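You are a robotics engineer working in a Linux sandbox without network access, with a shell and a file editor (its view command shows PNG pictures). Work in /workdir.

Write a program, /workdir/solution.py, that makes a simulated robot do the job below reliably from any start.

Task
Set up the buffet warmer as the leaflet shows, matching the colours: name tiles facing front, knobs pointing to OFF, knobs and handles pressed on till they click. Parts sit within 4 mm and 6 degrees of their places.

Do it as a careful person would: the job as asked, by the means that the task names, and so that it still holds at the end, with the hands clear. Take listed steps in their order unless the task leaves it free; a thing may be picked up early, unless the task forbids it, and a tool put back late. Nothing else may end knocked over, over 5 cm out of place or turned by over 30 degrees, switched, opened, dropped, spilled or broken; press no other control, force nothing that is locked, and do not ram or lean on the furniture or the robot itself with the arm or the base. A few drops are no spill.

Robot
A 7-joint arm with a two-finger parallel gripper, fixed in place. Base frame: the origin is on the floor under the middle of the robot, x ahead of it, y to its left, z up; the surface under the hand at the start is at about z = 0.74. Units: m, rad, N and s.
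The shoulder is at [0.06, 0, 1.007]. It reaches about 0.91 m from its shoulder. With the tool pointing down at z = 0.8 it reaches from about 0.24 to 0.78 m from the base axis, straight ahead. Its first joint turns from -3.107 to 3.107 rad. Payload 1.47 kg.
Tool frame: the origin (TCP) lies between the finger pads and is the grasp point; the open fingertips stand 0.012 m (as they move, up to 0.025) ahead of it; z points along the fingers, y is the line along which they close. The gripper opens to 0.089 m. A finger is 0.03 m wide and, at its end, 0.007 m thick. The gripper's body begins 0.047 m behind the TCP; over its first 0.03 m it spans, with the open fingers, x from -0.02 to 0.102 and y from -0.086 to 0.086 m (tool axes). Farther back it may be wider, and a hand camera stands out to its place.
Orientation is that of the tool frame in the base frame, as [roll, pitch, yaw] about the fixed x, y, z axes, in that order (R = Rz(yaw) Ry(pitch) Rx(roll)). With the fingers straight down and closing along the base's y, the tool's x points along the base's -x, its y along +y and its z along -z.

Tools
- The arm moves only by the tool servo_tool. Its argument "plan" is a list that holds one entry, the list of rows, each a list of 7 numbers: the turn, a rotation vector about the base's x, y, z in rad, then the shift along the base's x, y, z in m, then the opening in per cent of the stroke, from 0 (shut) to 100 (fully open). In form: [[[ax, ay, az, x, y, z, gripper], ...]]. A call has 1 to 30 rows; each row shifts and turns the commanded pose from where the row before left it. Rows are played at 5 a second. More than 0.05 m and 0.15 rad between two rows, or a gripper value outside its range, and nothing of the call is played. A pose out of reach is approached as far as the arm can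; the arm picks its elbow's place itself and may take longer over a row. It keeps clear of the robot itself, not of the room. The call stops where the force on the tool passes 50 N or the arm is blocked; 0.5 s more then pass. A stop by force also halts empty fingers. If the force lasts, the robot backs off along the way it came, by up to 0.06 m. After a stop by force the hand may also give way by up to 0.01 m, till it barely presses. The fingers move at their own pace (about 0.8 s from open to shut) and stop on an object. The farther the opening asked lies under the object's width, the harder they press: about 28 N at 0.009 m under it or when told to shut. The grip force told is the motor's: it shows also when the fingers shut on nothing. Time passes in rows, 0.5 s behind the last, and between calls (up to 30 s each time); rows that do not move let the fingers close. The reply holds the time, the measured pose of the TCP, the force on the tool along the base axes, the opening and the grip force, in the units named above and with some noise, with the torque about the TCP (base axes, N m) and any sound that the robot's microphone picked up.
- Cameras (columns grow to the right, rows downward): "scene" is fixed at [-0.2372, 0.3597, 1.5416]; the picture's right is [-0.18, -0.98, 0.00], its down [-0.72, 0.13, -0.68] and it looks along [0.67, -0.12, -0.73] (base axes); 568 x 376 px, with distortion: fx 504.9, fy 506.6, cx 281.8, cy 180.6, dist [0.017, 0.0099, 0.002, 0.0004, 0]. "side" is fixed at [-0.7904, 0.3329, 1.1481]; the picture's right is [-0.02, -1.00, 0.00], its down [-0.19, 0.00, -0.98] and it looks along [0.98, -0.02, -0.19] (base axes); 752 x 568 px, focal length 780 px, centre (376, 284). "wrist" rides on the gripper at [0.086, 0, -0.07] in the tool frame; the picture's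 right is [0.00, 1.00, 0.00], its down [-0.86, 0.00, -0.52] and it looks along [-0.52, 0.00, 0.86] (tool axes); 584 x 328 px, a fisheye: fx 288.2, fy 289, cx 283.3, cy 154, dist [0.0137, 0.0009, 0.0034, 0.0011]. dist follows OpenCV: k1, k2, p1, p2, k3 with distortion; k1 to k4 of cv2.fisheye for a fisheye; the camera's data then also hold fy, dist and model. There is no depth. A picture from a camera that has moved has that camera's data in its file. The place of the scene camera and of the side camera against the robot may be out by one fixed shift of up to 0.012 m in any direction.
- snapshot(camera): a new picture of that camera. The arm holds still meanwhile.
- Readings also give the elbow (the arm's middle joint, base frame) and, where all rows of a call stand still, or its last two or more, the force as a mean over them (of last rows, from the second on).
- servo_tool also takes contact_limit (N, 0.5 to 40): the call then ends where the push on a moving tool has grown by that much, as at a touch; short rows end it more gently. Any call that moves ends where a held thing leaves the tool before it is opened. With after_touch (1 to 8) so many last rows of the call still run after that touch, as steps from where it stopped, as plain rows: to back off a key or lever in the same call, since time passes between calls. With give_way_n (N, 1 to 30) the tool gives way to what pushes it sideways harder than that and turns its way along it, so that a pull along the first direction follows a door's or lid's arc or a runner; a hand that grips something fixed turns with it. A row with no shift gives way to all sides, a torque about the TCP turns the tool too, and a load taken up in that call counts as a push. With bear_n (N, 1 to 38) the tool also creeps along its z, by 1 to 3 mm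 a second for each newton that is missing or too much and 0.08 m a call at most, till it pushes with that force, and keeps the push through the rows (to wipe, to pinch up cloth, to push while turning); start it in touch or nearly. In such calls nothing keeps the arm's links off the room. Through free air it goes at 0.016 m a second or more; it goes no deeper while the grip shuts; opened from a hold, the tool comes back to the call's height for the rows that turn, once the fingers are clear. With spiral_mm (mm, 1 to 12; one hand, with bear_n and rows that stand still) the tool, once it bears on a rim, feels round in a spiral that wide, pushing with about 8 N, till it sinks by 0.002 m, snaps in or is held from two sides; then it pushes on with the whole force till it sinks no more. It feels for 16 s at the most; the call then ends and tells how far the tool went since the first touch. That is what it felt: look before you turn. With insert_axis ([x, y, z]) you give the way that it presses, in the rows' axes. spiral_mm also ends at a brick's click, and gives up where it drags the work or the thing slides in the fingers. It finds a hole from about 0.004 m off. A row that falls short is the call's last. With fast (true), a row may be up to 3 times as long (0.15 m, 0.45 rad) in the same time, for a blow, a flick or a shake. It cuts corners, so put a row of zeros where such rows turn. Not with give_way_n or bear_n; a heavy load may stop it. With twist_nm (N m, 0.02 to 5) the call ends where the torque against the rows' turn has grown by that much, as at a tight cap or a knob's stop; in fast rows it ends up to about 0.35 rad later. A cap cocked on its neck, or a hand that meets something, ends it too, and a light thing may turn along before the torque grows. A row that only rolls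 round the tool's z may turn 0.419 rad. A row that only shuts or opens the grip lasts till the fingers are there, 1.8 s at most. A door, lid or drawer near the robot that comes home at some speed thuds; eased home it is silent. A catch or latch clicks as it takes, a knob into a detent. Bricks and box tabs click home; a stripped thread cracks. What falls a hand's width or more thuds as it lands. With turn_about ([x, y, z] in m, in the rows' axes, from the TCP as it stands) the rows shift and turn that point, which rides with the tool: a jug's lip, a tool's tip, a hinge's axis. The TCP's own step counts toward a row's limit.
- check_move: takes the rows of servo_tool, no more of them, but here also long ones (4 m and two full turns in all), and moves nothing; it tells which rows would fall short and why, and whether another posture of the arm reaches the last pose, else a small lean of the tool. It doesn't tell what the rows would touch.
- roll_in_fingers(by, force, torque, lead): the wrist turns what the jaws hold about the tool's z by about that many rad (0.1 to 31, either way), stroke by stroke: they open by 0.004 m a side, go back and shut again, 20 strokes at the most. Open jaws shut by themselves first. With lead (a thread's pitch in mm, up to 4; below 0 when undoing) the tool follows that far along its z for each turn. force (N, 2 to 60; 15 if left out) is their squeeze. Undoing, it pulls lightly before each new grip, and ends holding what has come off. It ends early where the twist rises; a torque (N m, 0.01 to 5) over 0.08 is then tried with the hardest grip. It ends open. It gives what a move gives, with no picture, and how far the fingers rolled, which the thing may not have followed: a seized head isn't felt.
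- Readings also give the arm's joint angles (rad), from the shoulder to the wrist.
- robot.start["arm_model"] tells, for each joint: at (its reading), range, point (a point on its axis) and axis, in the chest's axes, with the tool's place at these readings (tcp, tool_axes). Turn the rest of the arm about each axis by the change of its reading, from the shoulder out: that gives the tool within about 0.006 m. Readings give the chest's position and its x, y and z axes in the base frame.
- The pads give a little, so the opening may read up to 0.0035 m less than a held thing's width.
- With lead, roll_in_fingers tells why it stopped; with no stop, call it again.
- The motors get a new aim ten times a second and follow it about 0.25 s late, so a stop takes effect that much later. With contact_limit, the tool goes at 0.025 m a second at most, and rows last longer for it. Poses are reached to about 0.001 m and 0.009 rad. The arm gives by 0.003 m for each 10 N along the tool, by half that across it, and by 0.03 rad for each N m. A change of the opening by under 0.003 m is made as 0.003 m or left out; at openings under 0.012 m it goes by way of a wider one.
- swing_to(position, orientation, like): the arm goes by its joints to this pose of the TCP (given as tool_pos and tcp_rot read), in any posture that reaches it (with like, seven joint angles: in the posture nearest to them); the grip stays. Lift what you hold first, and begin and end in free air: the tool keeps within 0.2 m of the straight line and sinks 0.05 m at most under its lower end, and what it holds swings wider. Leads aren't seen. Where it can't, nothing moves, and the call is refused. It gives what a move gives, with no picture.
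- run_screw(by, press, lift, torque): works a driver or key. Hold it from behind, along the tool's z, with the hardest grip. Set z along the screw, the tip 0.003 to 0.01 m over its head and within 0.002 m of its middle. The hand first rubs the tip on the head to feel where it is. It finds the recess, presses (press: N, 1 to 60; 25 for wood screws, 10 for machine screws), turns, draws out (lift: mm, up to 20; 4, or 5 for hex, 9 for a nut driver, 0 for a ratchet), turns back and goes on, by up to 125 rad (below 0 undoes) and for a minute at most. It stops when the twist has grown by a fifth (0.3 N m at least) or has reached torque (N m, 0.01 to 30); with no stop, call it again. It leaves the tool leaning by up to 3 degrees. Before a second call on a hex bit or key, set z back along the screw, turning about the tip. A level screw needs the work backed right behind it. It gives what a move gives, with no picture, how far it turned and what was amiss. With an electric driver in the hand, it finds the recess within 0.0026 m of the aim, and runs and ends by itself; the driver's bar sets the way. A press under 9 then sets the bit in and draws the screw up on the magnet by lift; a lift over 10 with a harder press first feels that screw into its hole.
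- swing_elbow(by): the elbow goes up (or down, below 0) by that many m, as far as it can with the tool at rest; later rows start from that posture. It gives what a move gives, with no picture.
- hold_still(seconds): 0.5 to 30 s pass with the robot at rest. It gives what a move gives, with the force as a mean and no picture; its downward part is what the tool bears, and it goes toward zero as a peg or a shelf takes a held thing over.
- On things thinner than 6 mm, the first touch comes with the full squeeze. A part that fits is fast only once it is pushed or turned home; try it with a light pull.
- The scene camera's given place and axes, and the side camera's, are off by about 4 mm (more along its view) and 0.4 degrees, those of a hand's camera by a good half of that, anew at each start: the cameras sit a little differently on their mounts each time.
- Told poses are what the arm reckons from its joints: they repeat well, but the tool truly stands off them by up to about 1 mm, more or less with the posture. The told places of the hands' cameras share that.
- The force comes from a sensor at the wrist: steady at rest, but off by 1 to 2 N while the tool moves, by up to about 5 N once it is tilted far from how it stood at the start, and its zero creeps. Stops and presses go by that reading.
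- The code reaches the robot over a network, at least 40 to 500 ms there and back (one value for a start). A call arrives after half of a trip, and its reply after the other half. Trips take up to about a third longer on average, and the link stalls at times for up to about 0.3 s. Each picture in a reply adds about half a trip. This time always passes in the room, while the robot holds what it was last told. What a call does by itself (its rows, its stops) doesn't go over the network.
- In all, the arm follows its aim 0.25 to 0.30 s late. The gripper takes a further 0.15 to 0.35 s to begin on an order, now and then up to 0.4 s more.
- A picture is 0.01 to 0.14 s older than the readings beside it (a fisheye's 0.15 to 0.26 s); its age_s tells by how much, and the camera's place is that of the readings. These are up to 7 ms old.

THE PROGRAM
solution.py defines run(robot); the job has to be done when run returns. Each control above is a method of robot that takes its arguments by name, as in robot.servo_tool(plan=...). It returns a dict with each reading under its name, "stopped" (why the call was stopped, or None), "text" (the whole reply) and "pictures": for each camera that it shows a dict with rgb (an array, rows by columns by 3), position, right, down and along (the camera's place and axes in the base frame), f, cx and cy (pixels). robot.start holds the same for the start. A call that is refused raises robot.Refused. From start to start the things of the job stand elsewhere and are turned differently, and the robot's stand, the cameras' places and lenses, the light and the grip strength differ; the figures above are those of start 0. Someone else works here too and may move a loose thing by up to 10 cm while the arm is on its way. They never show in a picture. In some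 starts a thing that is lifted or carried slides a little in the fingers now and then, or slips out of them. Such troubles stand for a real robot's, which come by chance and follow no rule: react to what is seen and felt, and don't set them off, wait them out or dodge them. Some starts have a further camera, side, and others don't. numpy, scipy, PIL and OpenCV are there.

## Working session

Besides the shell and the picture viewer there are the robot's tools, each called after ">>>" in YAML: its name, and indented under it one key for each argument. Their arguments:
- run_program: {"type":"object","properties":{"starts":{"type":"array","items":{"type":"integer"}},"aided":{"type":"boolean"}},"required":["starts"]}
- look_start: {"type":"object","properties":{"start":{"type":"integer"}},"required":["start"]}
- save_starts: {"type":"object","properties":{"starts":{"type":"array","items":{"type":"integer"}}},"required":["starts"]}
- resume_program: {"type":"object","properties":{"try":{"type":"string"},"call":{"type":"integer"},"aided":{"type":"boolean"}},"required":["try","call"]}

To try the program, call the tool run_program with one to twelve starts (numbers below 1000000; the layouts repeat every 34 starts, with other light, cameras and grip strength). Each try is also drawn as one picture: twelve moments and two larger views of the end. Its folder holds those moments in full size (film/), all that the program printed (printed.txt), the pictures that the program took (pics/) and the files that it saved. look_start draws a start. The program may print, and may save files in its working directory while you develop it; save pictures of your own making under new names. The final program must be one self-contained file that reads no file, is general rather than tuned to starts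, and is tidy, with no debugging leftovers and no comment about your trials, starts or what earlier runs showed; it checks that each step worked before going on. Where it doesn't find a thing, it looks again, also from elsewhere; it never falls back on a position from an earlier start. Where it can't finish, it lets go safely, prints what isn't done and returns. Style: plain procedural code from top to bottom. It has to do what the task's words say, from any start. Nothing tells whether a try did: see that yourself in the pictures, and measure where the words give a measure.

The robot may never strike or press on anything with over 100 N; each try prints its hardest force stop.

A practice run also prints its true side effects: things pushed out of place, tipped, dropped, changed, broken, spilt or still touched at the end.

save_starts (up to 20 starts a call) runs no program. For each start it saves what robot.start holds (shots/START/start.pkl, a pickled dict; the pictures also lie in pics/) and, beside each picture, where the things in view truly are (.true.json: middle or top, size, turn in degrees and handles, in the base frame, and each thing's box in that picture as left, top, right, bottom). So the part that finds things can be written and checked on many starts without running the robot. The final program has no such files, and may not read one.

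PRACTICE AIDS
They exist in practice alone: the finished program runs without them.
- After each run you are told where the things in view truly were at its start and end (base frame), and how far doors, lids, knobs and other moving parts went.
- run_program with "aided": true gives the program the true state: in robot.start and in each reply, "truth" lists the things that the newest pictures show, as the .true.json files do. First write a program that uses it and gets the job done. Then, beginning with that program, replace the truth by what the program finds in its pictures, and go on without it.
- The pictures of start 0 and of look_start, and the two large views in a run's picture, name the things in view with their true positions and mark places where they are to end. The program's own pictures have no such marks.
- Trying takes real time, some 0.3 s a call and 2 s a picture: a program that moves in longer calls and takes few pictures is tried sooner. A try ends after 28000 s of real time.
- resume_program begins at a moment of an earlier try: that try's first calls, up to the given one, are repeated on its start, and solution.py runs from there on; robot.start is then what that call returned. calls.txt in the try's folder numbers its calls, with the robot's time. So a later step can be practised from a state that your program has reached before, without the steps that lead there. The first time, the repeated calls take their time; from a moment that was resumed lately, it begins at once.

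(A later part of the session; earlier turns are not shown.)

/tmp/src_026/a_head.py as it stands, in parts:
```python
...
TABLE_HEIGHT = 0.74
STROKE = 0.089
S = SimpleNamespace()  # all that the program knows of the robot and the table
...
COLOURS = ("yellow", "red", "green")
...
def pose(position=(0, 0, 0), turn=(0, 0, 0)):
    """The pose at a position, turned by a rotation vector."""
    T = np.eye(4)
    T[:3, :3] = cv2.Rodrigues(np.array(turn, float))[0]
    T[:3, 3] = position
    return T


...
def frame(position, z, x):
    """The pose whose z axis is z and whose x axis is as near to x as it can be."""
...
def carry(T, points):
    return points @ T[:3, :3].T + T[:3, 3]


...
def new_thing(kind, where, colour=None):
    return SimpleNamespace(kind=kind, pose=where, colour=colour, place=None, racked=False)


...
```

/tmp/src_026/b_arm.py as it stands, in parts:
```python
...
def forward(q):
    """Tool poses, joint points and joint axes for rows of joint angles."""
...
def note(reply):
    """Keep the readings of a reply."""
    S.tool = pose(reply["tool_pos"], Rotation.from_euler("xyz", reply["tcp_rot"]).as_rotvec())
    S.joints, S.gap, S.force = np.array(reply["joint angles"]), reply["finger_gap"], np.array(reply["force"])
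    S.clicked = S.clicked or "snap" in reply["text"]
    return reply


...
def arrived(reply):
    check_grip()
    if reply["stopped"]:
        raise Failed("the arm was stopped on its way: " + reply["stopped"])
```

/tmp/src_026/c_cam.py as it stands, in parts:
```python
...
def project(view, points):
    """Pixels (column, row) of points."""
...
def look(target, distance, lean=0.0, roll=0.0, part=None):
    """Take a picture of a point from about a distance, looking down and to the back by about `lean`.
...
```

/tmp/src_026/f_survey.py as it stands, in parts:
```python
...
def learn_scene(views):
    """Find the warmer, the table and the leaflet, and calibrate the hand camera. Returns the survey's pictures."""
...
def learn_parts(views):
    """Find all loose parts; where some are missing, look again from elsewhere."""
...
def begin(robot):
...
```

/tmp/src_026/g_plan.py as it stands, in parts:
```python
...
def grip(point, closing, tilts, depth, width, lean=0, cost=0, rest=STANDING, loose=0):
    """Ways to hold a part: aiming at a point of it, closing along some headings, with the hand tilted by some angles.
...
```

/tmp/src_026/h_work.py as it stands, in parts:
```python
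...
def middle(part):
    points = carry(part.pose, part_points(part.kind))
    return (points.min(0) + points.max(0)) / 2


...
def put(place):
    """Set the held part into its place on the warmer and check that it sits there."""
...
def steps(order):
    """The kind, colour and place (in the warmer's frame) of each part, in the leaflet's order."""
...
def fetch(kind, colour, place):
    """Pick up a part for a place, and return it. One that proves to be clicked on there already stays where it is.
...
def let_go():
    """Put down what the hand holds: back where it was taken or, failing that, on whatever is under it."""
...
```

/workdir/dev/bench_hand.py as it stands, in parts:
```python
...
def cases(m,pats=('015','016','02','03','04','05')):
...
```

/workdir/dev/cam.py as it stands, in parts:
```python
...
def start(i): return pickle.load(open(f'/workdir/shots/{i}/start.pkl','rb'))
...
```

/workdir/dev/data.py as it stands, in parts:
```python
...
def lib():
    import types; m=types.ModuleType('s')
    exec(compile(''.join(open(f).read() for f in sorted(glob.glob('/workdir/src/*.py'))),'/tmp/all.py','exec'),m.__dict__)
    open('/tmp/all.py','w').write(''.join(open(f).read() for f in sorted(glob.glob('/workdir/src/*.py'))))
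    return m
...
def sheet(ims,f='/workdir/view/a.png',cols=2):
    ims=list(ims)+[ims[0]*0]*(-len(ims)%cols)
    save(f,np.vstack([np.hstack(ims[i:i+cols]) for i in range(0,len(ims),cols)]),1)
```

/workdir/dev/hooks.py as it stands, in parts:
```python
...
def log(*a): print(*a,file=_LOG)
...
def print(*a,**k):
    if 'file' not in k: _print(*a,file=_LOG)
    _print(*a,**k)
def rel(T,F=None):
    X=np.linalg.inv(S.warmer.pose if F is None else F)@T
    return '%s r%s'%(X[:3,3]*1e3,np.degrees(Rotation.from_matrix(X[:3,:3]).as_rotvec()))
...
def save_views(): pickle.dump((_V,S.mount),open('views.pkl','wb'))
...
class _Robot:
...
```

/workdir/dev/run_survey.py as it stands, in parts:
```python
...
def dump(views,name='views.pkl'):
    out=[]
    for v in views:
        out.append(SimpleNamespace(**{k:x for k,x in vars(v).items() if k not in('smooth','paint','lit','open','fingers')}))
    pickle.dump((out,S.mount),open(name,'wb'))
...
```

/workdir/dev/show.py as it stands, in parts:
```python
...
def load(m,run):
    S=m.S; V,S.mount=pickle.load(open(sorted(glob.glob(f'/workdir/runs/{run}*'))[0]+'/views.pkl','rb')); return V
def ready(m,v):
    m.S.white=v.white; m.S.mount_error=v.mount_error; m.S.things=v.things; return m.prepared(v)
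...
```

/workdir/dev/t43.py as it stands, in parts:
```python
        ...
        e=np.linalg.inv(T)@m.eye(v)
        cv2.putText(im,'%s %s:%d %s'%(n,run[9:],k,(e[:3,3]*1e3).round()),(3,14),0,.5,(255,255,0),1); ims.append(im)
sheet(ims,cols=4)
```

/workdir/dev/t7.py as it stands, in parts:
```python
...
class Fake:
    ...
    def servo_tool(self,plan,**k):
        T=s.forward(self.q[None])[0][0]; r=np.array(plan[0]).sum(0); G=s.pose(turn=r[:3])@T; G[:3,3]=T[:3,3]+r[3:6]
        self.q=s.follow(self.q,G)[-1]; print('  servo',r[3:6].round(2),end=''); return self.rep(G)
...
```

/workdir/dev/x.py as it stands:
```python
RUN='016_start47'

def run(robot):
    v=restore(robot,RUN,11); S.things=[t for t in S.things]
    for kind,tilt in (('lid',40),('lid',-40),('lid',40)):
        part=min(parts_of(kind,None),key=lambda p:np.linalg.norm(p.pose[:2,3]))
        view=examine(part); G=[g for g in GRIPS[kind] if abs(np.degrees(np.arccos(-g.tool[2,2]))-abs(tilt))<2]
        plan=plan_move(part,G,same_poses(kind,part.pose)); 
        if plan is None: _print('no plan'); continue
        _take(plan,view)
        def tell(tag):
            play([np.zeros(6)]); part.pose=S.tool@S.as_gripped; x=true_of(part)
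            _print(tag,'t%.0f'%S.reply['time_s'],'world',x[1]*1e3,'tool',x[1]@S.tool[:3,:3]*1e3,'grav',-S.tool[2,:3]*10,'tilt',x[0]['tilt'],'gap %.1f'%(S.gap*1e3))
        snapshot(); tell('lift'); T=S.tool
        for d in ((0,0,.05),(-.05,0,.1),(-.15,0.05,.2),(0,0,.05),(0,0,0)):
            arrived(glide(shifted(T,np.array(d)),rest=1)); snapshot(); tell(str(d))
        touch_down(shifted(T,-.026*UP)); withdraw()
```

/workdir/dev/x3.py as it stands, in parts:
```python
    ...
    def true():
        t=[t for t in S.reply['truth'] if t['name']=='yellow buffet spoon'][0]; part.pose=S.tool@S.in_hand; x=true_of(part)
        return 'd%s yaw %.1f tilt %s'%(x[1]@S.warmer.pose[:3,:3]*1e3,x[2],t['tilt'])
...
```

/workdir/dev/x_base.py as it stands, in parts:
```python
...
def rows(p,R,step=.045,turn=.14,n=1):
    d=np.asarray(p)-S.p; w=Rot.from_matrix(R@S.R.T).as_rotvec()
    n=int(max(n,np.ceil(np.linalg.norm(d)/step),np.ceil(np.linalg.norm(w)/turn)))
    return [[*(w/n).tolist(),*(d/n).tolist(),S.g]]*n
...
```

View /workdir/runs/026_start50/film.png

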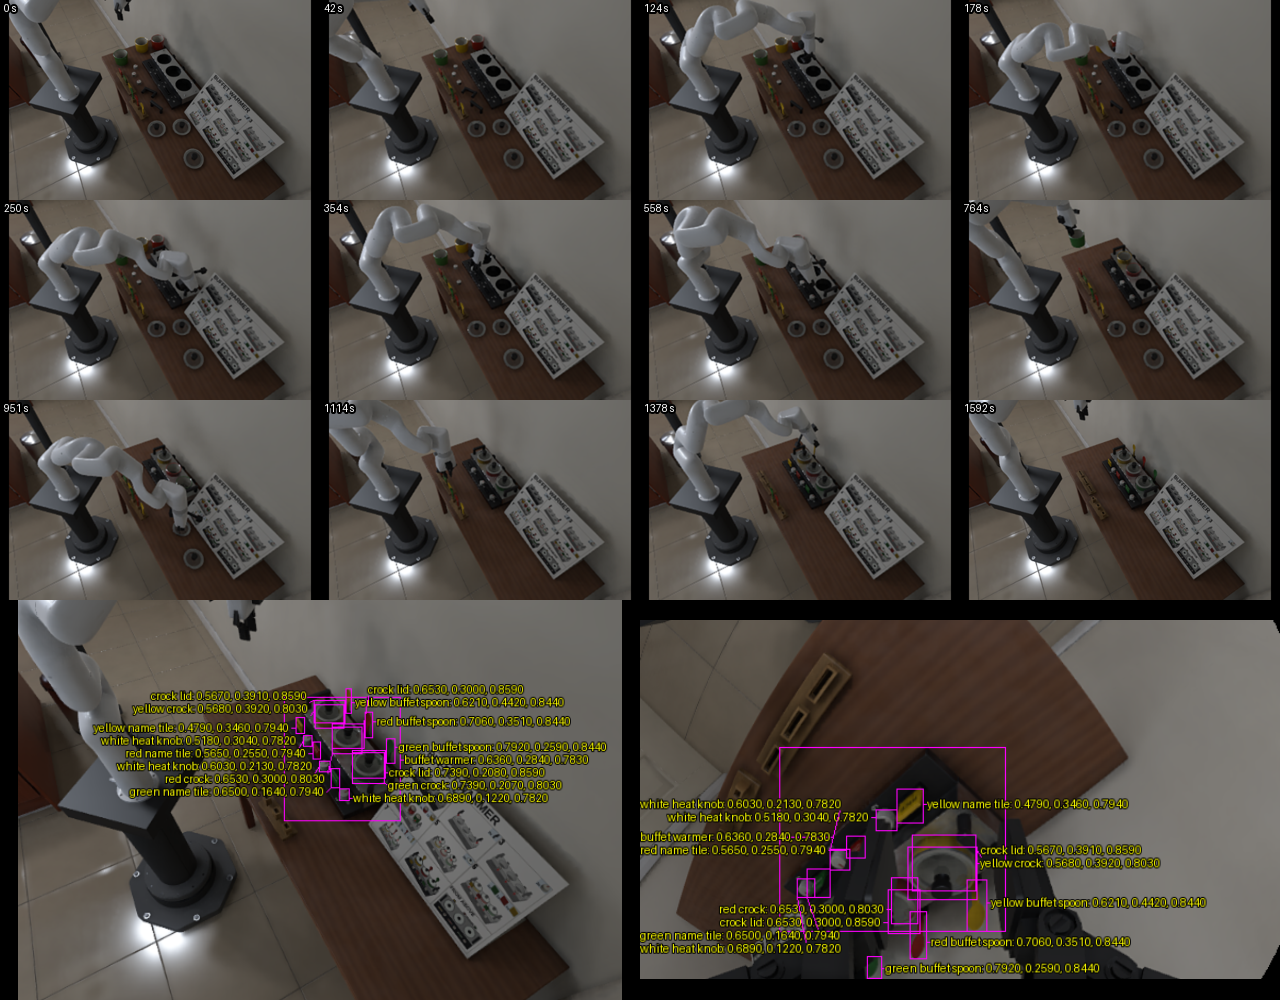

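```bash
cd /workdir; for r in 39 44 50 55; do grep -B5 -A3 "did not get hold" runs/026_start$r/log.txt | cut -c1-210; echo; done; grep -B4 -A3 "not in the fingers" runs/026_start50/log.txt | cut -c1-230; grep "swing ended" runs/026*/log.txt
```

```text
t285 TAKE knob None cost 1.4 w30 grip z [ 0.  -0.3 -1. ] x [-0.   1.  -0.3] at [ -72.4 -191.5    0.1] r[ 0.   0.  54.7] [ 0.9  0.3 -0.   2.  -0.2  1.  -0.8]
    v22 fit knob 0.76 d [-0.1  0.1  0. ] t [0. 0. 0.] [ -72.5 -191.4    0.1] r[ 0.   0.  54.7]
      shows 0.84
    t298 NEWPOS white heat knob [379. 376. 750.] tilt 0 yaw 13.0 tool [413.6 325.9 775.3] was [array([376., 369., 750.]), array([415., 324., 750.]), array([459., 413., 782.])]
    t302 play {} asked [0. 0. 0.] went [-0.1 -0.2 -0.2] F [-0.2 -0.1 -0.2] gap 0.0 |  
a knob: the fingers did not get hold of it
t314 known warmer:0.00 table:0.00 leaflet:0.00 crock:0.50 crock:0.64 crock:0.84 lid:1.22 lid:1.22 lid:1.19 spoon:1.20 spoon:1.07 spoon:1.15 tile:1.12 tile:1.19 tile:1.22 handle:1.02 handle:0.96 knob:1.09 knob:1
    v26 fit knob 0.70 d [0.4 0.6 0. ] t [0. 0. 0.] [-133.4 -173.6    0.1] r[ 0.   0.  51.4]
      shows 0.73

    v56 fit lid 0.84 d [-0.2 -0.1  0. ] t [0. 0. 0.] [ 293.3 -286.     0.2] r[ 0.   0.  -5.5]
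      shows 0.83
    t737 NEWPOS crock lid [ 648. -113.  764.] tilt 0 yaw 51.0 tool [597.  -79.1 832. ] was [array([700., -14., 763.])]
    t740 NEWPOS crock lid [ 672. -129.  763.] tilt 0 yaw 56.0 tool [596.7 -79.3 786.6] was [array([700., -14., 763.]), array([ 648., -113.,  764.])]
    t743 play {} asked [0. 0. 0.] went [0. 0. 0.] F [-0.2  0.   0.5] gap 0.0 |  
a lid: the fingers did not get hold of it
t756 known warmer:0.00 table:0.00 leaflet:0.00 crock:0.55 crock:0.60 crock:0.75 lid:1.36 lid:1.34 spoon:1.09 spoon:1.07 spoon:1.15 tile:1.16 tile:1.10 tile:1.16 handle:1.03 handle:0.97 knob:0.96 knob:0.84 knob:
    v60 fit lid 0.91 d [ 0.4 -0.1  0. ] t [0. 0. 0.] [ 382.8 -276.8    0.2] r[ 0.   0.  -5.5]
      shows 0.91

    v38 fit crock 0.73 d [ 0.2 -0.1  0. ] t [0. 0. 0.] [-336.    57.6    0.2] r[0.  0.  1.8]
      shows 0.64
    t647 NEWPOS red crock [417. 545. 778.] tilt 0 yaw 140.0 tool [417.8 584.2 864.2] was [array([464., 584., 778.])]
    t648 NEWPOS red crock [411. 540. 778.] tilt 0 yaw 141.0 tool [417.7 583.5 864.9] was [array([464., 584., 778.]), array([417., 545., 778.])]
    t650 play {'contact_limit': 6} asked [  3.1   0.3 -45.2] went [  1.9   1.3 -21.6] F [-0.2 -0.7 -0.1] gap 19.2 | stopped in row 2: the force on the tool changed by as much a 
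red crock: the fingers did not get hold of it
t664 known warmer:0.00 table:0.00 leaflet:0.00 crock:0.40 crock:0.60 lid:1.18 lid:1.17 lid:1.11 spoon:1.10 spoon:1.13 spoon:1.14 tile:1.15 tile:0.95 tile:1.16 handle:0.89 handle:0.80 knob:1.34 knob:1.30 knob:1.
    v42 fit crock 0.87 d [ 0.3 -0.2  0. ] t [0. 0. 0.] [-340.1  -12.5    0.2] r[0.  0.  1.8]
      shows 0.87

    v30 fit crock 0.64 d [-0.1 -0.   0. ] t [0. 0. 0.] [-324.3  -99.3    0.2] r[ 0.  0. -1.]
      shows 0.60
    t429 NEWPOS yellow crock [353. 637. 778.] tilt 0 yaw 133.0 tool [333.8 608.2 864.3] was [array([293., 633., 778.])]
    t430 NEWPOS yellow crock [359. 637. 778.] tilt 0 yaw 133.0 tool [334.  609.3 865.7] was [array([293., 633., 778.]), array([353., 637., 778.])]
    t432 play {'contact_limit': 6} asked [ -2.6   1.  -46. ] went [ -1.    0.4 -23.8] F [-0.1 -0.1  0.6] gap 19.2 | stopped in row 2: the force on the tool changed by as much a 
yellow crock: the fingers did not get hold of it
t444 known warmer:0.00 table:0.00 leaflet:0.00 crock:0.71 crock:0.80 lid:1.36 lid:1.28 lid:1.17 spoon:1.11 spoon:1.06 spoon:1.09 tile:0.96 tile:1.08 tile:1.09 handle:1.07 handle:1.05 knob:1.22 knob:1.10 knob:1.
    v34 fit crock 0.72 d [0.1 0.3 0. ] t [ 0.  0. -0.] [-279.8  -50.     0.2] r[ 0.  0. -1.]
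      shows 0.71

    t894 play {} asked [0. 0. 0.] went [0.1 0.  0.2] F [ 0.9  0.5 -1.3] gap 29.2 |  
    t902 NEWPOS crock lid [786. -42. 763.] tilt 0 yaw 51.0 tool [785.4 -35.6 980.5] was [array([785., -36., 763.])]
    t902 play {} asked [  0.    0.  164.5] went [  0.4   0.5 165. ] F [ 0.7  0.3 -1.3] gap 0.0 | stopped in row 6: the held thing left the tool; the commande heard: thud
      TRUE placed-est [-125.7    0.2    0.2] yaw 141.9 tilt 0
a lid: it is not in the fingers
    v57 fit warmer 0.67 d [-0.2  0.2  0. ] t [0.  0.  0.1] [-0.  0.  0.] r[0. 0. 0.]
t924 known warmer:0.00 table:0.00 leaflet:0.00 crock:0.40 crock:0.60 lid:1.17 lid:1.11 spoon:1.10 spoon:1.13 spoon:1.14 tile:1.15 tile:0.95 tile:1.16 handle:0.89 handle:0.80 knob:1.34 knob:1.30 knob:1.15 crock:1.14 lid:1.18 mount 
    v61 fit lid 0.85 d [ 0.3 -0.3  0. ] t [0. 0. 0.] [ 341.  -136.1    0.2] r[0.  0.  1.7]
--
    v66 fit lid 0.72 d [ 0.1 -0.   0. ] t [0. 0. 0.] [ 512.  -169.2    0.2] r[0.  0.  1.8]
      shows 0.62
    t1015 play {} asked [0. 0. 0.] went [-0.1  0.  -0.1] F [ 1.3 -0.4 -1.6] gap 29.6 |  
    t1019 play {'contact_limit': 9} asked [ 0.   0.2 21.1] went [ 0.2 -0.1 21.5] F [ 1.3 -0.5 -1.9] gap 0.0 | stopped in row 5: the held thing left the tool; the commande 
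a lid: it is not in the fingers
t1035 known warmer:0.00 table:0.00 leaflet:0.00 crock:0.40 crock:0.60 lid:1.11 spoon:1.10 spoon:1.13 spoon:1.14 tile:1.15 tile:0.95 tile:1.16 handle:0.89 handle:0.80 knob:1.34 knob:1.30 knob:1.15 crock:1.14 lid:1.18 lid:1.17 mount
    v70 fit lid 0.76 d [ 0.1 -0.2  0. ] t [0. 0. 0.] [ 511.6 -170.4    0.2] r[0.  0.  1.8]
      shows 0.72
runs/026_start42/log.txt:    swing ended in [-0.2  0.  -0.5  1.9  0.   1.2  2.5] wanted [-0.6  0.  -0.1  1.9  0.   1.2  2.5]
```

```bash
cd /workdir; cat > dev/drop.py <<'E'

# dev: let go of the held part after a given length of way
_DROP=SimpleNamespace(left=None,rng=None,want=lambda part:None)
_take2=take
def take(plan,view):
    _DROP.left=None; _DROP.next=_DROP.want(plan.part); return _take2(plan,view)
def _let():
    _DROP.left=None; p=S.held; log('    DROP',p.kind,p.colour,'at',rel(S.tool@S.in_hand))
    S.opening=100*min((S.grip.width+.007)/STROKE,1)
def _shut():
    _play2([np.zeros(6)]*4); S.opening=0; return dict(_play2([np.zeros(6)]*6),stopped='the held thing left the tool')
_play2=play
def play(rows,**o):
    if S.held is not None and getattr(_DROP,'next',None) is not None: _DROP.left,_DROP.next=_DROP.next,None
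    if S.held is None or _DROP.left is None: return _play2(rows,**o)
    d=np.cumsum(np.linalg.norm(np.array(rows)[:,3:],axis=1))
    if d[-1]<_DROP.left: _DROP.left-=d[-1]; return _play2(rows,**o)
    k=int(np.argmax(d>=_DROP.left)); op=100*min((S.grip.width+.007)/STROKE,1); k0=max(k-2,0)
    note(S.robot.servo_tool(plan=[[[float(x) for x in r]+[0. if i<k0 else op] for i,r in enumerate(rows[:k+1])]])); _let(); return _shut()
_swing2=swing
def swing(q):
    if S.held is None or _DROP.left is None: return _swing2(q)
    Q=np.linspace(S.joints,q,21); d=np.r_[0,np.cumsum(np.linalg.norm(np.diff(forward(Q)[0][:,:3,3],axis=0),axis=1))]
    if d[-1]<_DROP.left: _DROP.left-=d[-1]; return _swing2(q)
    _swing2(Q[np.argmax(d>=_DROP.left)]); _let(); arrived(_shut())
_td2=touch_down
def touch_down(tool):
    _DROP.left=None; _td2(tool)
E
cat > dev/run_dropdata.py <<'E'

def run(robot):
  try:
    rng=np.random.default_rng(int(abs(robot.start['truth'][0]['centre'][0])*1e3)); big=rng.random()<2*BIG
    kinds=('crock','lid') if BIG else ('handle','knob','tile','spoon')
    _DROP.want=lambda p:(rng.uniform(.02,.2) if p.kind in('knob','tile') else rng.uniform(.02,.45)) if p.kind in kinds and (p.kind!='crock' or rng.random()<.67) else None
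    jobs,views=steps(COLOURS),begin(_Robot(robot)); learn_parts(learn_scene(views)); cases=[]
    for n,(kind,colour,place) in enumerate(jobs):
        if BIG and kind in('knob','tile','spoon'): continue
        if not BIG and kind in('crock','lid') and n%3!=0: continue
        try:
            if S.lost_at is not None: S.lost_at=None
            part=fetch(kind,colour,place); put(place); part.place=place
        except Failed as why:
            log(kind,colour,why)
            if S.held is not None: let_go(); continue
            if S.lost_at is None: continue
            spot=np.r_[S.lost_at[:2],TABLE_HEIGHT]; S.things.append(new_thing('unseen',pose((0,0,TABLE_HEIGHT)))); a=len(_V)
            try:
                for aside,lean in ((0,.1),(-.07,.4),(.07,-.2)): look(spot+aside*S.frame[:3,0],.33,lean)
                play([np.zeros(6)]); T=[t for t in S.reply['truth'] if kind==t['name'].split()[-1] and (colour is None or colour in t['name']) and not any(x.kind==kind and np.linalg.norm(middle(x)-t['centre'])<.01 for x in S.things)]
                for t in T: log('  LANDED',t['name'],carry(np.linalg.inv(S.warmer.pose),np.array(t['centre']))*1e3,'tilt',t['tilt'],'off %.0f'%(np.linalg.norm((t['centre']-spot)[:2])*1e3),'v',a)
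                cases.append((kind,colour,a,len(_V),S.lost_at,T))
            except Failed as why: log('no look',why)
            S.things=[t for t in S.things if t.kind!='unseen']
    pickle.dump(cases,open('cases.pkl','wb'))
  finally: save_views()
E
(cat dev/drop.py; echo BIG=False; cat dev/run_dropdata.py) > dev/x.py; ./mk dev/x.py; python - <<'E'
import json,glob
f=glob.glob('/workdir/shots/3/pics/*wrist*.true.json')[0]; print(open(f).read()[:700])
E
```

```text
{"time_s": 0.0, "things": [{"name": "buffet warmer", "centre": [0.547, 0.37, 0.783], "size": [0.43, 0.209, 0.086], "yaw": -46.0, "tilt": 0, "foot_top_z": [0.74, 0.826], "box": [298, 19, 544, 276]}, {"name": "yellow crock", "centre": [0.251, 0.512, 0.778], "size": [0.096, 0.096, 0.076], "yaw": -114.0, "tilt": 0, "foot_top_z": [0.74, 0.816], "box": [493, -51, 591, 56]}, {"name": "crock lid", "centre": [0.588, 0.001, 0.763], "size": [0.099, 0.099, 0.047], "yaw": 45.0, "tilt": 0, "foot_top_z": [0.74, 0.787], "handles": [[0.588, 0.001, 0.779]], "box": [187, 159, 244, 209]}, {"name": "yellow name tile", "centre": [0.37, 0.201, 0.774], "size": [0.044, 0.006, 0.044], "yaw": -42.0, "tilt": 0, "foot_t
```

>>> run_program:
  starts: [68,69,72,76]
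  aided: true

```text
start 68: the program ran to its end; ended at 746 s after 334 calls; force stops 0; side effects: none; picture: runs/027_start68/film.png
truly, at the start (base frame, m): buffet warmer middle [0.601, 0.329, 0.783], turned -44.0 degrees; yellow crock middle [0.283, 0.495, 0.778], turned 41.0 degrees; crock lid middle [0.623, -0.061, 0.763], turned 41.0 degrees; yellow name tile middle [0.367, 0.171, 0.774], turned -52.0 degrees; yellow buffet spoon middle [0.543, 0.048, 0.816], turned -41.0 degrees; red crock middle [0.398, 0.572, 0.778], turned 158.0 degrees; crock lid middle [0.84, -0.143, 0.763], turned 130.0 degrees; red name tile middle [0.275, 0.289, 0.774], turned -52.0 degrees; red buffet spoon middle [0.498, 0.088, 0.816], turned -41.0 degrees; green crock middle [0.198, 0.382, 0.778], turned 38.0 degrees; crock lid middle [0.738, -0.009, 0.763], turned 46.0 degrees; green name tile middle [0.321, 0.23, 0.774], turned -52.0 degrees; green buffet spoon middle [0.453, 0.128, 0.816], turned -41.0 degrees; white heat knob middle [0.332, 0.344, 0.75], turned -22.0 degrees; white heat knob middle [0.402, 0.311, 0.75], turned 36.0 degrees; white heat knob middle [0.418, 0.235, 0.75], turned 24.0 degrees
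truly, at the end (base frame, m): buffet warmer middle [0.601, 0.329, 0.783], turned -44.0 degrees; yellow crock middle [0.283, 0.495, 0.778], turned 41.0 degrees; crock lid middle [0.623, -0.061, 0.763], turned 41.0 degrees; yellow name tile middle [0.373, 0.222, 0.751], turned -52.0 degrees; yellow buffet spoon middle [0.623, 0.347, 0.823], turned -164.0 degrees; red crock middle [0.617, 0.346, 0.803], turned 144.0 degrees; crock lid middle [0.84, -0.143, 0.763], turned 130.0 degrees; red name tile middle [0.407, 0.266, 0.743], turned -49.0 degrees; red buffet spoon middle [0.599, 0.152, 0.743], turned 49.0 degrees; green crock middle [0.198, 0.382, 0.778], turned 38.0 degrees; crock lid middle [0.79, -0.044, 0.763], turned 45.0 degrees; green name tile middle [0.318, 0.228, 0.774], turned -52.0 degrees; green buffet spoon middle [0.641, 0.155, 0.775], turned -96.0 degrees; white heat knob middle [0.363, 0.297, 0.75], turned 24.0 degrees; white heat knob middle [0.402, 0.311, 0.75], turned 36.0 degrees; white heat knob middle [0.484, 0.273, 0.757], turned 112.0 degrees

start 69: the program ran to its end; ended at 815 s after 360 calls; force stops 0; side effects: none; picture: runs/027_start69/film.png
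truly, at the start (base frame, m): buffet warmer middle [0.515, 0.401, 0.783], turned -45.0 degrees; yellow crock middle [0.251, 0.555, 0.778], turned 55.0 degrees; crock lid middle [0.558, 0.019, 0.763], turned 46.0 degrees; yellow name tile middle [0.29, 0.278, 0.774], turned -37.0 degrees; yellow buffet spoon middle [0.463, 0.123, 0.816], turned -39.0 degrees; red crock middle [0.349, 0.663, 0.778], turned -125.0 degrees; crock lid middle [0.73, -0.081, 0.763], turned 17.0 degrees; red name tile middle [0.17, 0.369, 0.774], turned -37.0 degrees; red buffet spoon middle [0.416, 0.161, 0.816], turned -39.0 degrees; green crock middle [0.095, 0.514, 0.778], turned -60.0 degrees; crock lid middle [0.679, 0.071, 0.763], turned 45.0 degrees; green name tile middle [0.23, 0.323, 0.774], turned -37.0 degrees; green buffet spoon middle [0.37, 0.199, 0.816], turned -39.0 degrees; white heat knob middle [0.272, 0.444, 0.75], turned -27.0 degrees; white heat knob middle [0.323, 0.38, 0.75], turned -106.0 degrees; white heat knob middle [0.357, 0.328, 0.75], turned 19.0 degrees
truly, at the end (base frame, m): buffet warmer middle [0.515, 0.401, 0.783], turned -45.0 degrees; yellow crock middle [0.251, 0.555, 0.778], turned 55.0 degrees; crock lid middle [0.532, 0.417, 0.859], turned 91.0 degrees; yellow name tile middle [0.299, 0.432, 0.753], turned 135.0 degrees; yellow buffet spoon middle [0.535, 0.171, 0.743], turned 71.0 degrees; red crock middle [0.531, 0.417, 0.803], turned 175.0 degrees; crock lid middle [0.73, -0.081, 0.763], turned 17.0 degrees; red name tile middle [0.303, 0.402, 0.75], turned 42.0 degrees; red buffet spoon middle [0.489, 0.255, 0.769], turned -37.0 degrees; green crock middle [0.095, 0.514, 0.778], turned -60.0 degrees; crock lid middle [0.679, 0.071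, 0.763], turned 45.0 degrees; green name tile middle [0.26, 0.319, 0.774], turned -37.0 degrees; green buffet spoon middle [0.273, 0.219, 0.742], turned 104.0 degrees; white heat knob middle [0.269, 0.447, 0.75], turned -28.0 degrees; white heat knob middle [0.358, 0.378, 0.75], turned -91.0 degrees; white heat knob middle [0.394, 0.379, 0.782], turned -19.0 degrees

start 72: the program ran to its end; ended at 727 s after 362 calls; force stops 0; side effects: none; picture: runs/027_start72/film.png
truly, at the start (base frame, m): buffet warmer middle [0.604, 0.39, 0.783], turned -46.0 degrees; yellow crock middle [0.297, 0.561, 0.778], turned 79.0 degrees; crock lid middle [0.613, 0.015, 0.763], turned 41.0 degrees; yellow name tile middle [0.37, 0.25, 0.774], turned -48.0 degrees; yellow buffet spoon middle [0.543, 0.091, 0.816], turned -48.0 degrees; red crock middle [0.438, 0.636, 0.778], turned 33.0 degrees; crock lid middle [0.789, -0.108, 0.763], turned 116.0 degrees; red name tile middle [0.269, 0.361, 0.774], turned -48.0 degrees; red buffet spoon middle [0.504, 0.135, 0.816], turned -48.0 degrees; green crock middle [0.171, 0.462, 0.778], turned -167.0 degrees; crock lid middle [0.752, 0.063, 0.763], turned 54.0 degrees; green name tile middle [0.32, 0.305, 0.774], turned -48.0 degrees; green buffet spoon middle [0.464, 0.18, 0.816], turned -48.0 degrees; white heat knob middle [0.32, 0.438, 0.75], turned 93.0 degrees; white heat knob middle [0.355, 0.374, 0.75], turned -76.0 degrees; white heat knob middle [0.422, 0.327, 0.75], turned 0.0 degrees
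truly, at the end (base frame, m): buffet warmer middle [0.604, 0.39, 0.783], turned -46.0 degrees; yellow crock middle [0.297, 0.561, 0.778], turned 79.0 degrees; crock lid middle [0.613, 0.015, 0.763], turned 41.0 degrees; yellow name tile middle [0.418, 0.378, 0.762], turned -46.0 degrees; yellow buffet spoon middle [0.672, 0.345, 0.818], turned -13.0 degrees; red crock middle [0.621, 0.406, 0.803], turned 3.0 degrees; crock lid middle [0.789, -0.108, 0.763], turned 116.0 degrees; red name tile middle [0.324, 0.395, 0.743], turned -75.0 degrees; red buffet spoon middle [0.586, 0.316, 0.787], turned 47.0 degrees; green crock middle [0.171, 0.462, 0.778], turned -167.0 degrees; crock lid middle [0.621, 0.407, 0.859], turned 83.0 degrees; green name tile middle [0.394, 0.358, 0.762], turned 143.0 degrees; green buffet spoon middle [0.502, 0.206, 0.743], turned -125.0 degrees; white heat knob middle [0.268, 0.44, 0.75], turned 88.0 degrees; white heat knob middle [0.366, 0.381, 0.75], turned -76.0 degrees; white heat knob middle [0.385, 0.331, 0.755], turned 55.0 degrees

start 76: the program ran to its end; ended at 735 s after 392 calls; force stops 0; side effects: none; picture: runs/027_start76/film.png
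truly, at the start (base frame, m): buffet warmer middle [0.588, 0.252, 0.783], turned -45.0 degrees; yellow crock middle [0.315, 0.407, 0.778], turned -96.0 degrees; crock lid middle [0.615, -0.11, 0.763], turned 39.0 degrees; yellow name tile middle [0.397, 0.108, 0.774], turned -45.0 degrees; yellow buffet spoon middle [0.532, -0.06, 0.816], turned -63.0 degrees; red crock middle [0.44, 0.534, 0.778], turned -108.0 degrees; crock lid middle [0.823, -0.177, 0.763], turned -58.0 degrees; red name tile middle [0.291, 0.214, 0.774], turned -45.0 degrees; red buffet spoon middle [0.504, -0.007, 0.816], turned -63.0 degrees; green crock middle [0.161, 0.327, 0.778], turned -147.0 degrees; crock lid middle [0.75, -0.071, 0.763], turned 45.0 degrees; green name tile middle [0.344, 0.161, 0.774], turned -45.0 degrees; green buffet spoon middle [0.476, 0.046, 0.816], turned -63.0 degrees; white heat knob middle [0.346, 0.286, 0.75], turned -18.0 degrees; white heat knob middle [0.383, 0.237, 0.75], turned -89.0 degrees; white heat knob middle [0.413, 0.181, 0.75], turned 56.0 degrees
truly, at the end (base frame, m): buffet warmer middle [0.588, 0.252, 0.783], turned -45.0 degrees; yellow crock middle [0.315, 0.407, 0.778], turned -96.0 degrees; crock lid middle [0.605, 0.268, 0.859], turned 84.0 degrees; yellow name tile middle [0.351, 0.213, 0.743], turned -42.0 degrees; yellow buffet spoon middle [0.606, -0.004, 0.743], turned -126.0 degrees; red crock middle [0.604, 0.268, 0.803], turned -171.0 degrees; crock lid middle [0.823, -0.177, 0.763], turned -58.0 degrees; red name tile middle [0.352, 0.277, 0.743], turned -104.0 degrees; red buffet spoon middle [0.533, 0.007, 0.83], turned -63.0 degrees; green crock middle [0.161, 0.327, 0.778], turned -147.0 degrees; crock lid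 middle [0.75, -0.071, 0.763], turned 45.0 degrees; green name tile middle [0.313, 0.238, 0.75], turned -41.0 degrees; green buffet spoon middle [0.528, 0.069, 0.764], turned -68.0 degrees; white heat knob middle [0.431, 0.219, 0.75], turned -47.0 degrees; white heat knob middle [0.387, 0.231, 0.75], turned -96.0 degrees; white heat knob middle [0.397, 0.202, 0.755], turned -86.0 degrees
```

```bash
cd /workdir; for r in 68 69 72 76; do echo == $r; grep -E "DROP|LANDED|no look|^(handle|knob|tile|spoon|crock|lid) " runs/027_start$r/log.txt | grep -v "not in the fingers" | sed 's/ r\[.*//' | awk '/DROP/{printf "\n%s",$0; next}{printf " %s",$0}' | tr -s ' '; done; (cat dev/drop.py; echo BIG=True; cat dev/run_dropdata.py) > dev/x.py; ./mk dev/x.py
cat > dev/dshow.py <<'E'
# dshow.py kind zoom : crops of the dropped parts
from show import *
m=lib(); ims=[]; z=int(sys.argv[2]); sc=float(sys.argv[3])
for f in sorted(glob.glob('/workdir/runs/*/cases.pkl')):
    run=f.split('/')[-2]; V=load(m,run)
    for kind,col,a,b,lost,T in pickle.load(open(f,'rb')):
        if kind not in sys.argv[1].split(','): continue
        v=ready(m,V[a+int(sys.argv[4])]); c=np.array(min(T,key=lambda t:np.linalg.norm(t['centre']-lost))['centre']) if T else np.r_[lost[:2],.75]
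        p=m.project(v,c); o=np.clip(p-z/2,0,[584-z,328-z]).astype(int)
        im=cv2.resize(v.rgb[o[1]:o[1]+z,o[0]:o[0]+z],None,fx=sc,fy=sc,interpolation=cv2.INTER_CUBIC); im=np.clip(im*(150/np.percentile(im,80)),0,255).astype(np.uint8)
        cv2.putText(im,'%s:%d %s'%(run.split('start')[-1],a,col or kind),(3,14),0,.45,(255,255,0),1); ims.append(im)
sheet(ims,cols=6)
E
cd dev; python dshow.py tile,spoon 150 1.8 0
```

```text
== 68

 DROP handle None at [ 163.8 -175.7 22.2] handle None it does not come free handle None it is not where it was
 DROP knob None at [-178.7 -169.3 128. ] LANDED white heat knob [-147. -211.2 10. ] tilt 180 off 52 v 20
 DROP knob None at [ -38. -170.4 133.8] LANDED white heat knob [-147. -211.2 10. ] tilt 180 off 117 v 25 LANDED white heat knob [ -54.8 -145.5 17. ] tilt 43 off 30 v 25 knob None the fingers did not get hold of it LANDED white heat knob [-147.7 -211.9 10. ] tilt 180 off 43 v 30 LANDED white heat knob [-129.5 -174.7 10. ] tilt 0 off 1 v 30 LANDED white heat knob [ -54.8 -145.5 17. ] tilt 43 off 79 v 30 lid None it is not where it was LANDED crock lid [ 396.1 -159.5 23. ] tilt 0 off 62 v 38
 DROP tile yellow at [-104.3 -196.8 55.5] LANDED yellow name tile [ -88.4 -258.8 11. ] tilt 68 off 64 v 43
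 DROP tile red at [ -86.2 -155.6 61.3] LANDED red name tile [ -94.6 -203.6 3. ] tilt 90 off 48 v 48
 DROP tile green at [-131.1 -289.7 109.9] LANDED green name tile [-132.1 -292.8 34. ] tilt 14 off 3 v 53
 DROP spoon yellow at [-12.2 -16.8 160.2] LANDED yellow buffet spoon [ 4.1 5. 83. ] tilt 40 off 28 v 58
 DROP spoon red at [ 95.1 -145.9 152.7] LANDED red buffet spoon [ 122.6 -151.8 3. ] tilt 90 off 28 v 63
 DROP spoon green at [ 77.7 -161.4 171.3] LANDED green buffet spoon [ 150.6 -120.4 35. ] tilt 89 off 84 v 68== 69

 DROP handle None at [ 30.5 -196.7 73.3]
 DROP knob None at [ -82.5 -123.7 127.9] LANDED white heat knob [-203.5 -162.2 10. ] tilt 0 off 127 v 21 LANDED white heat knob [ -70.8 -123.2 42. ] tilt 0 off 12 v 21
 DROP knob None at [ -96.3 -150.2 127.4] LANDED white heat knob [-203.5 -162.2 10. ] tilt 0 off 107 v 26 LANDED white heat knob [ -95.9 -149.1 10. ] tilt 0 off 2 v 26 LANDED white heat knob [ -70.8 -123.2 42. ] tilt 0 off 38 v 26 knob None no grip reaches both it and its place
 DROP tile yellow at [-141.5 -119.8 66.5] LANDED yellow name tile [-167.3 -160.5 30. ] tilt 149 off 48 v 40
 DROP tile red at [ -85.7 -152.2 61.6] LANDED red name tile [-151.9 -170.6 10. ] tilt 70 off 68 v 45
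 DROP tile green at [-104. -245.7 44.8] LANDED green name tile [-124.4 -259.9 34. ] tilt 0 off 25 v 50
 DROP spoon yellow at [ 38.9 21.2 179.1] LANDED yellow buffet spoon [ 175.5 -173. 3. ] tilt 89 off 237 v 55
 DROP spoon red at [ 87.3 -122.8 202.5] LANDED red buffet spoon [ 83.8 -145.2 29. ] tilt 66 off 22 v 60
 DROP spoon green at [ 37.6 -268.3 171.2] LANDED green buffet spoon [ -45.1 -322.2 2. ] tilt 90 off 98 v 65== 72

 DROP handle None at [ 198.3 -173.3 23. ] handle None it does not come free
 DROP handle None at [ 199.3 -171.2 71.3]
 DROP knob None at [-135.8 -166.3 42.2] LANDED white heat knob [-157.2 -202.5 10. ] tilt 0 off 42 v 20
 DROP knob None at [ -46.2 -150.6 130.5] LANDED white heat knob [-157.2 -202.5 10. ] tilt 0 off 122 v 25 LANDED white heat knob [-111.1 -221.1 15. ] tilt 87 off 96 v 25 knob None the fingers did not get hold of it LANDED white heat knob [-270.8 -228.3 10. ] tilt 0 off 53 v 30 LANDED white heat knob [-157.2 -202.5 10. ] tilt 0 off 76 v 30 LANDED white heat knob [-111.1 -221.1 15. ] tilt 87 off 125 v 30
 DROP tile yellow at [-141.5 -119.2 67.9] LANDED yellow name tile [-121.5 -164.5 22.1] tilt 0 off 49 v 43
 DROP tile red at [-151. -220. 50.3] LANDED red name tile [-198.1 -219.7 3.1] tilt 90 off 47 v 48
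 DROP tile green at [ -79.3 -196.2 130.4] LANDED green name tile [-124.1 -195.6 22.1] tilt 90 off 45 v 53
 DROP spoon yellow at [ 34.7 -54. 180.1] LANDED yellow buffet spoon [79.9 -6.3 78.1] tilt 89 off 65 v 58
 DROP spoon red at [ 83.2 -83.5 202.8] LANDED red buffet spoon [ 40.4 -88. 47.1] tilt 89 off 43 v 63
 DROP spoon green at [ 65.9 -210.7 155.4] LANDED green buffet spoon [ 60.1 -225. 3.1] tilt 89 off 15 v 68== 76

 DROP handle None at [-200.3 -5.5 133.8]
 DROP handle None at [189. -27.3 148.8]
 DROP knob None at [-133.2 -178.3 50.1] LANDED white heat knob [-129.4 -184. 10. ] tilt 0 off 7 v 23
 DROP knob None at [ -25.4 -113.4 59.2] LANDED white heat knob [ -79.9 -169.8 10. ] tilt 180 off 78 v 28 LANDED white heat knob [-129.4 -184. 10. ] tilt 0 off 126 v 28
 DROP knob None at [ -71.7 -200.6 78.4] LANDED white heat knob [ -87.7 -156.4 10. ] tilt 180 off 47 v 33 LANDED white heat knob [-130.1 -183.3 10. ] tilt 0 off 61 v 33 LANDED white heat knob [-103.9 -198.1 15. ] tilt 90 off 32 v 33
 DROP tile yellow at [ -66.8 -211.3 47.3] LANDED yellow name tile [-139.3 -219.3 10. ] tilt 72 off 73 v 46
 DROP tile red at [-105. -177.1 56.2] LANDED red name tile [-184.6 -171.3 3. ] tilt 90 off 80 v 51
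 DROP tile green at [ -99.3 -252.9 115.6] LANDED green name tile [-184.6 -226.4 10. ] tilt 108 off 89 v 56
 DROP spoon yellow at [ 135.4 -162.8 222.9] LANDED yellow buffet spoon [ 193.7 -189.9 3. ] tilt 89 off 64 v 61
 DROP spoon red at [ 124.8 -265. 116.6] LANDED red buffet spoon [ 133.6 -234.5 90. ] tilt 31 off 32 v 66
 DROP spoon green at [ 66.2 -247.6 129.8] LANDED green buffet spoon [ 86.9 -193.6 24. ] tilt 114 off 58 v 71
```

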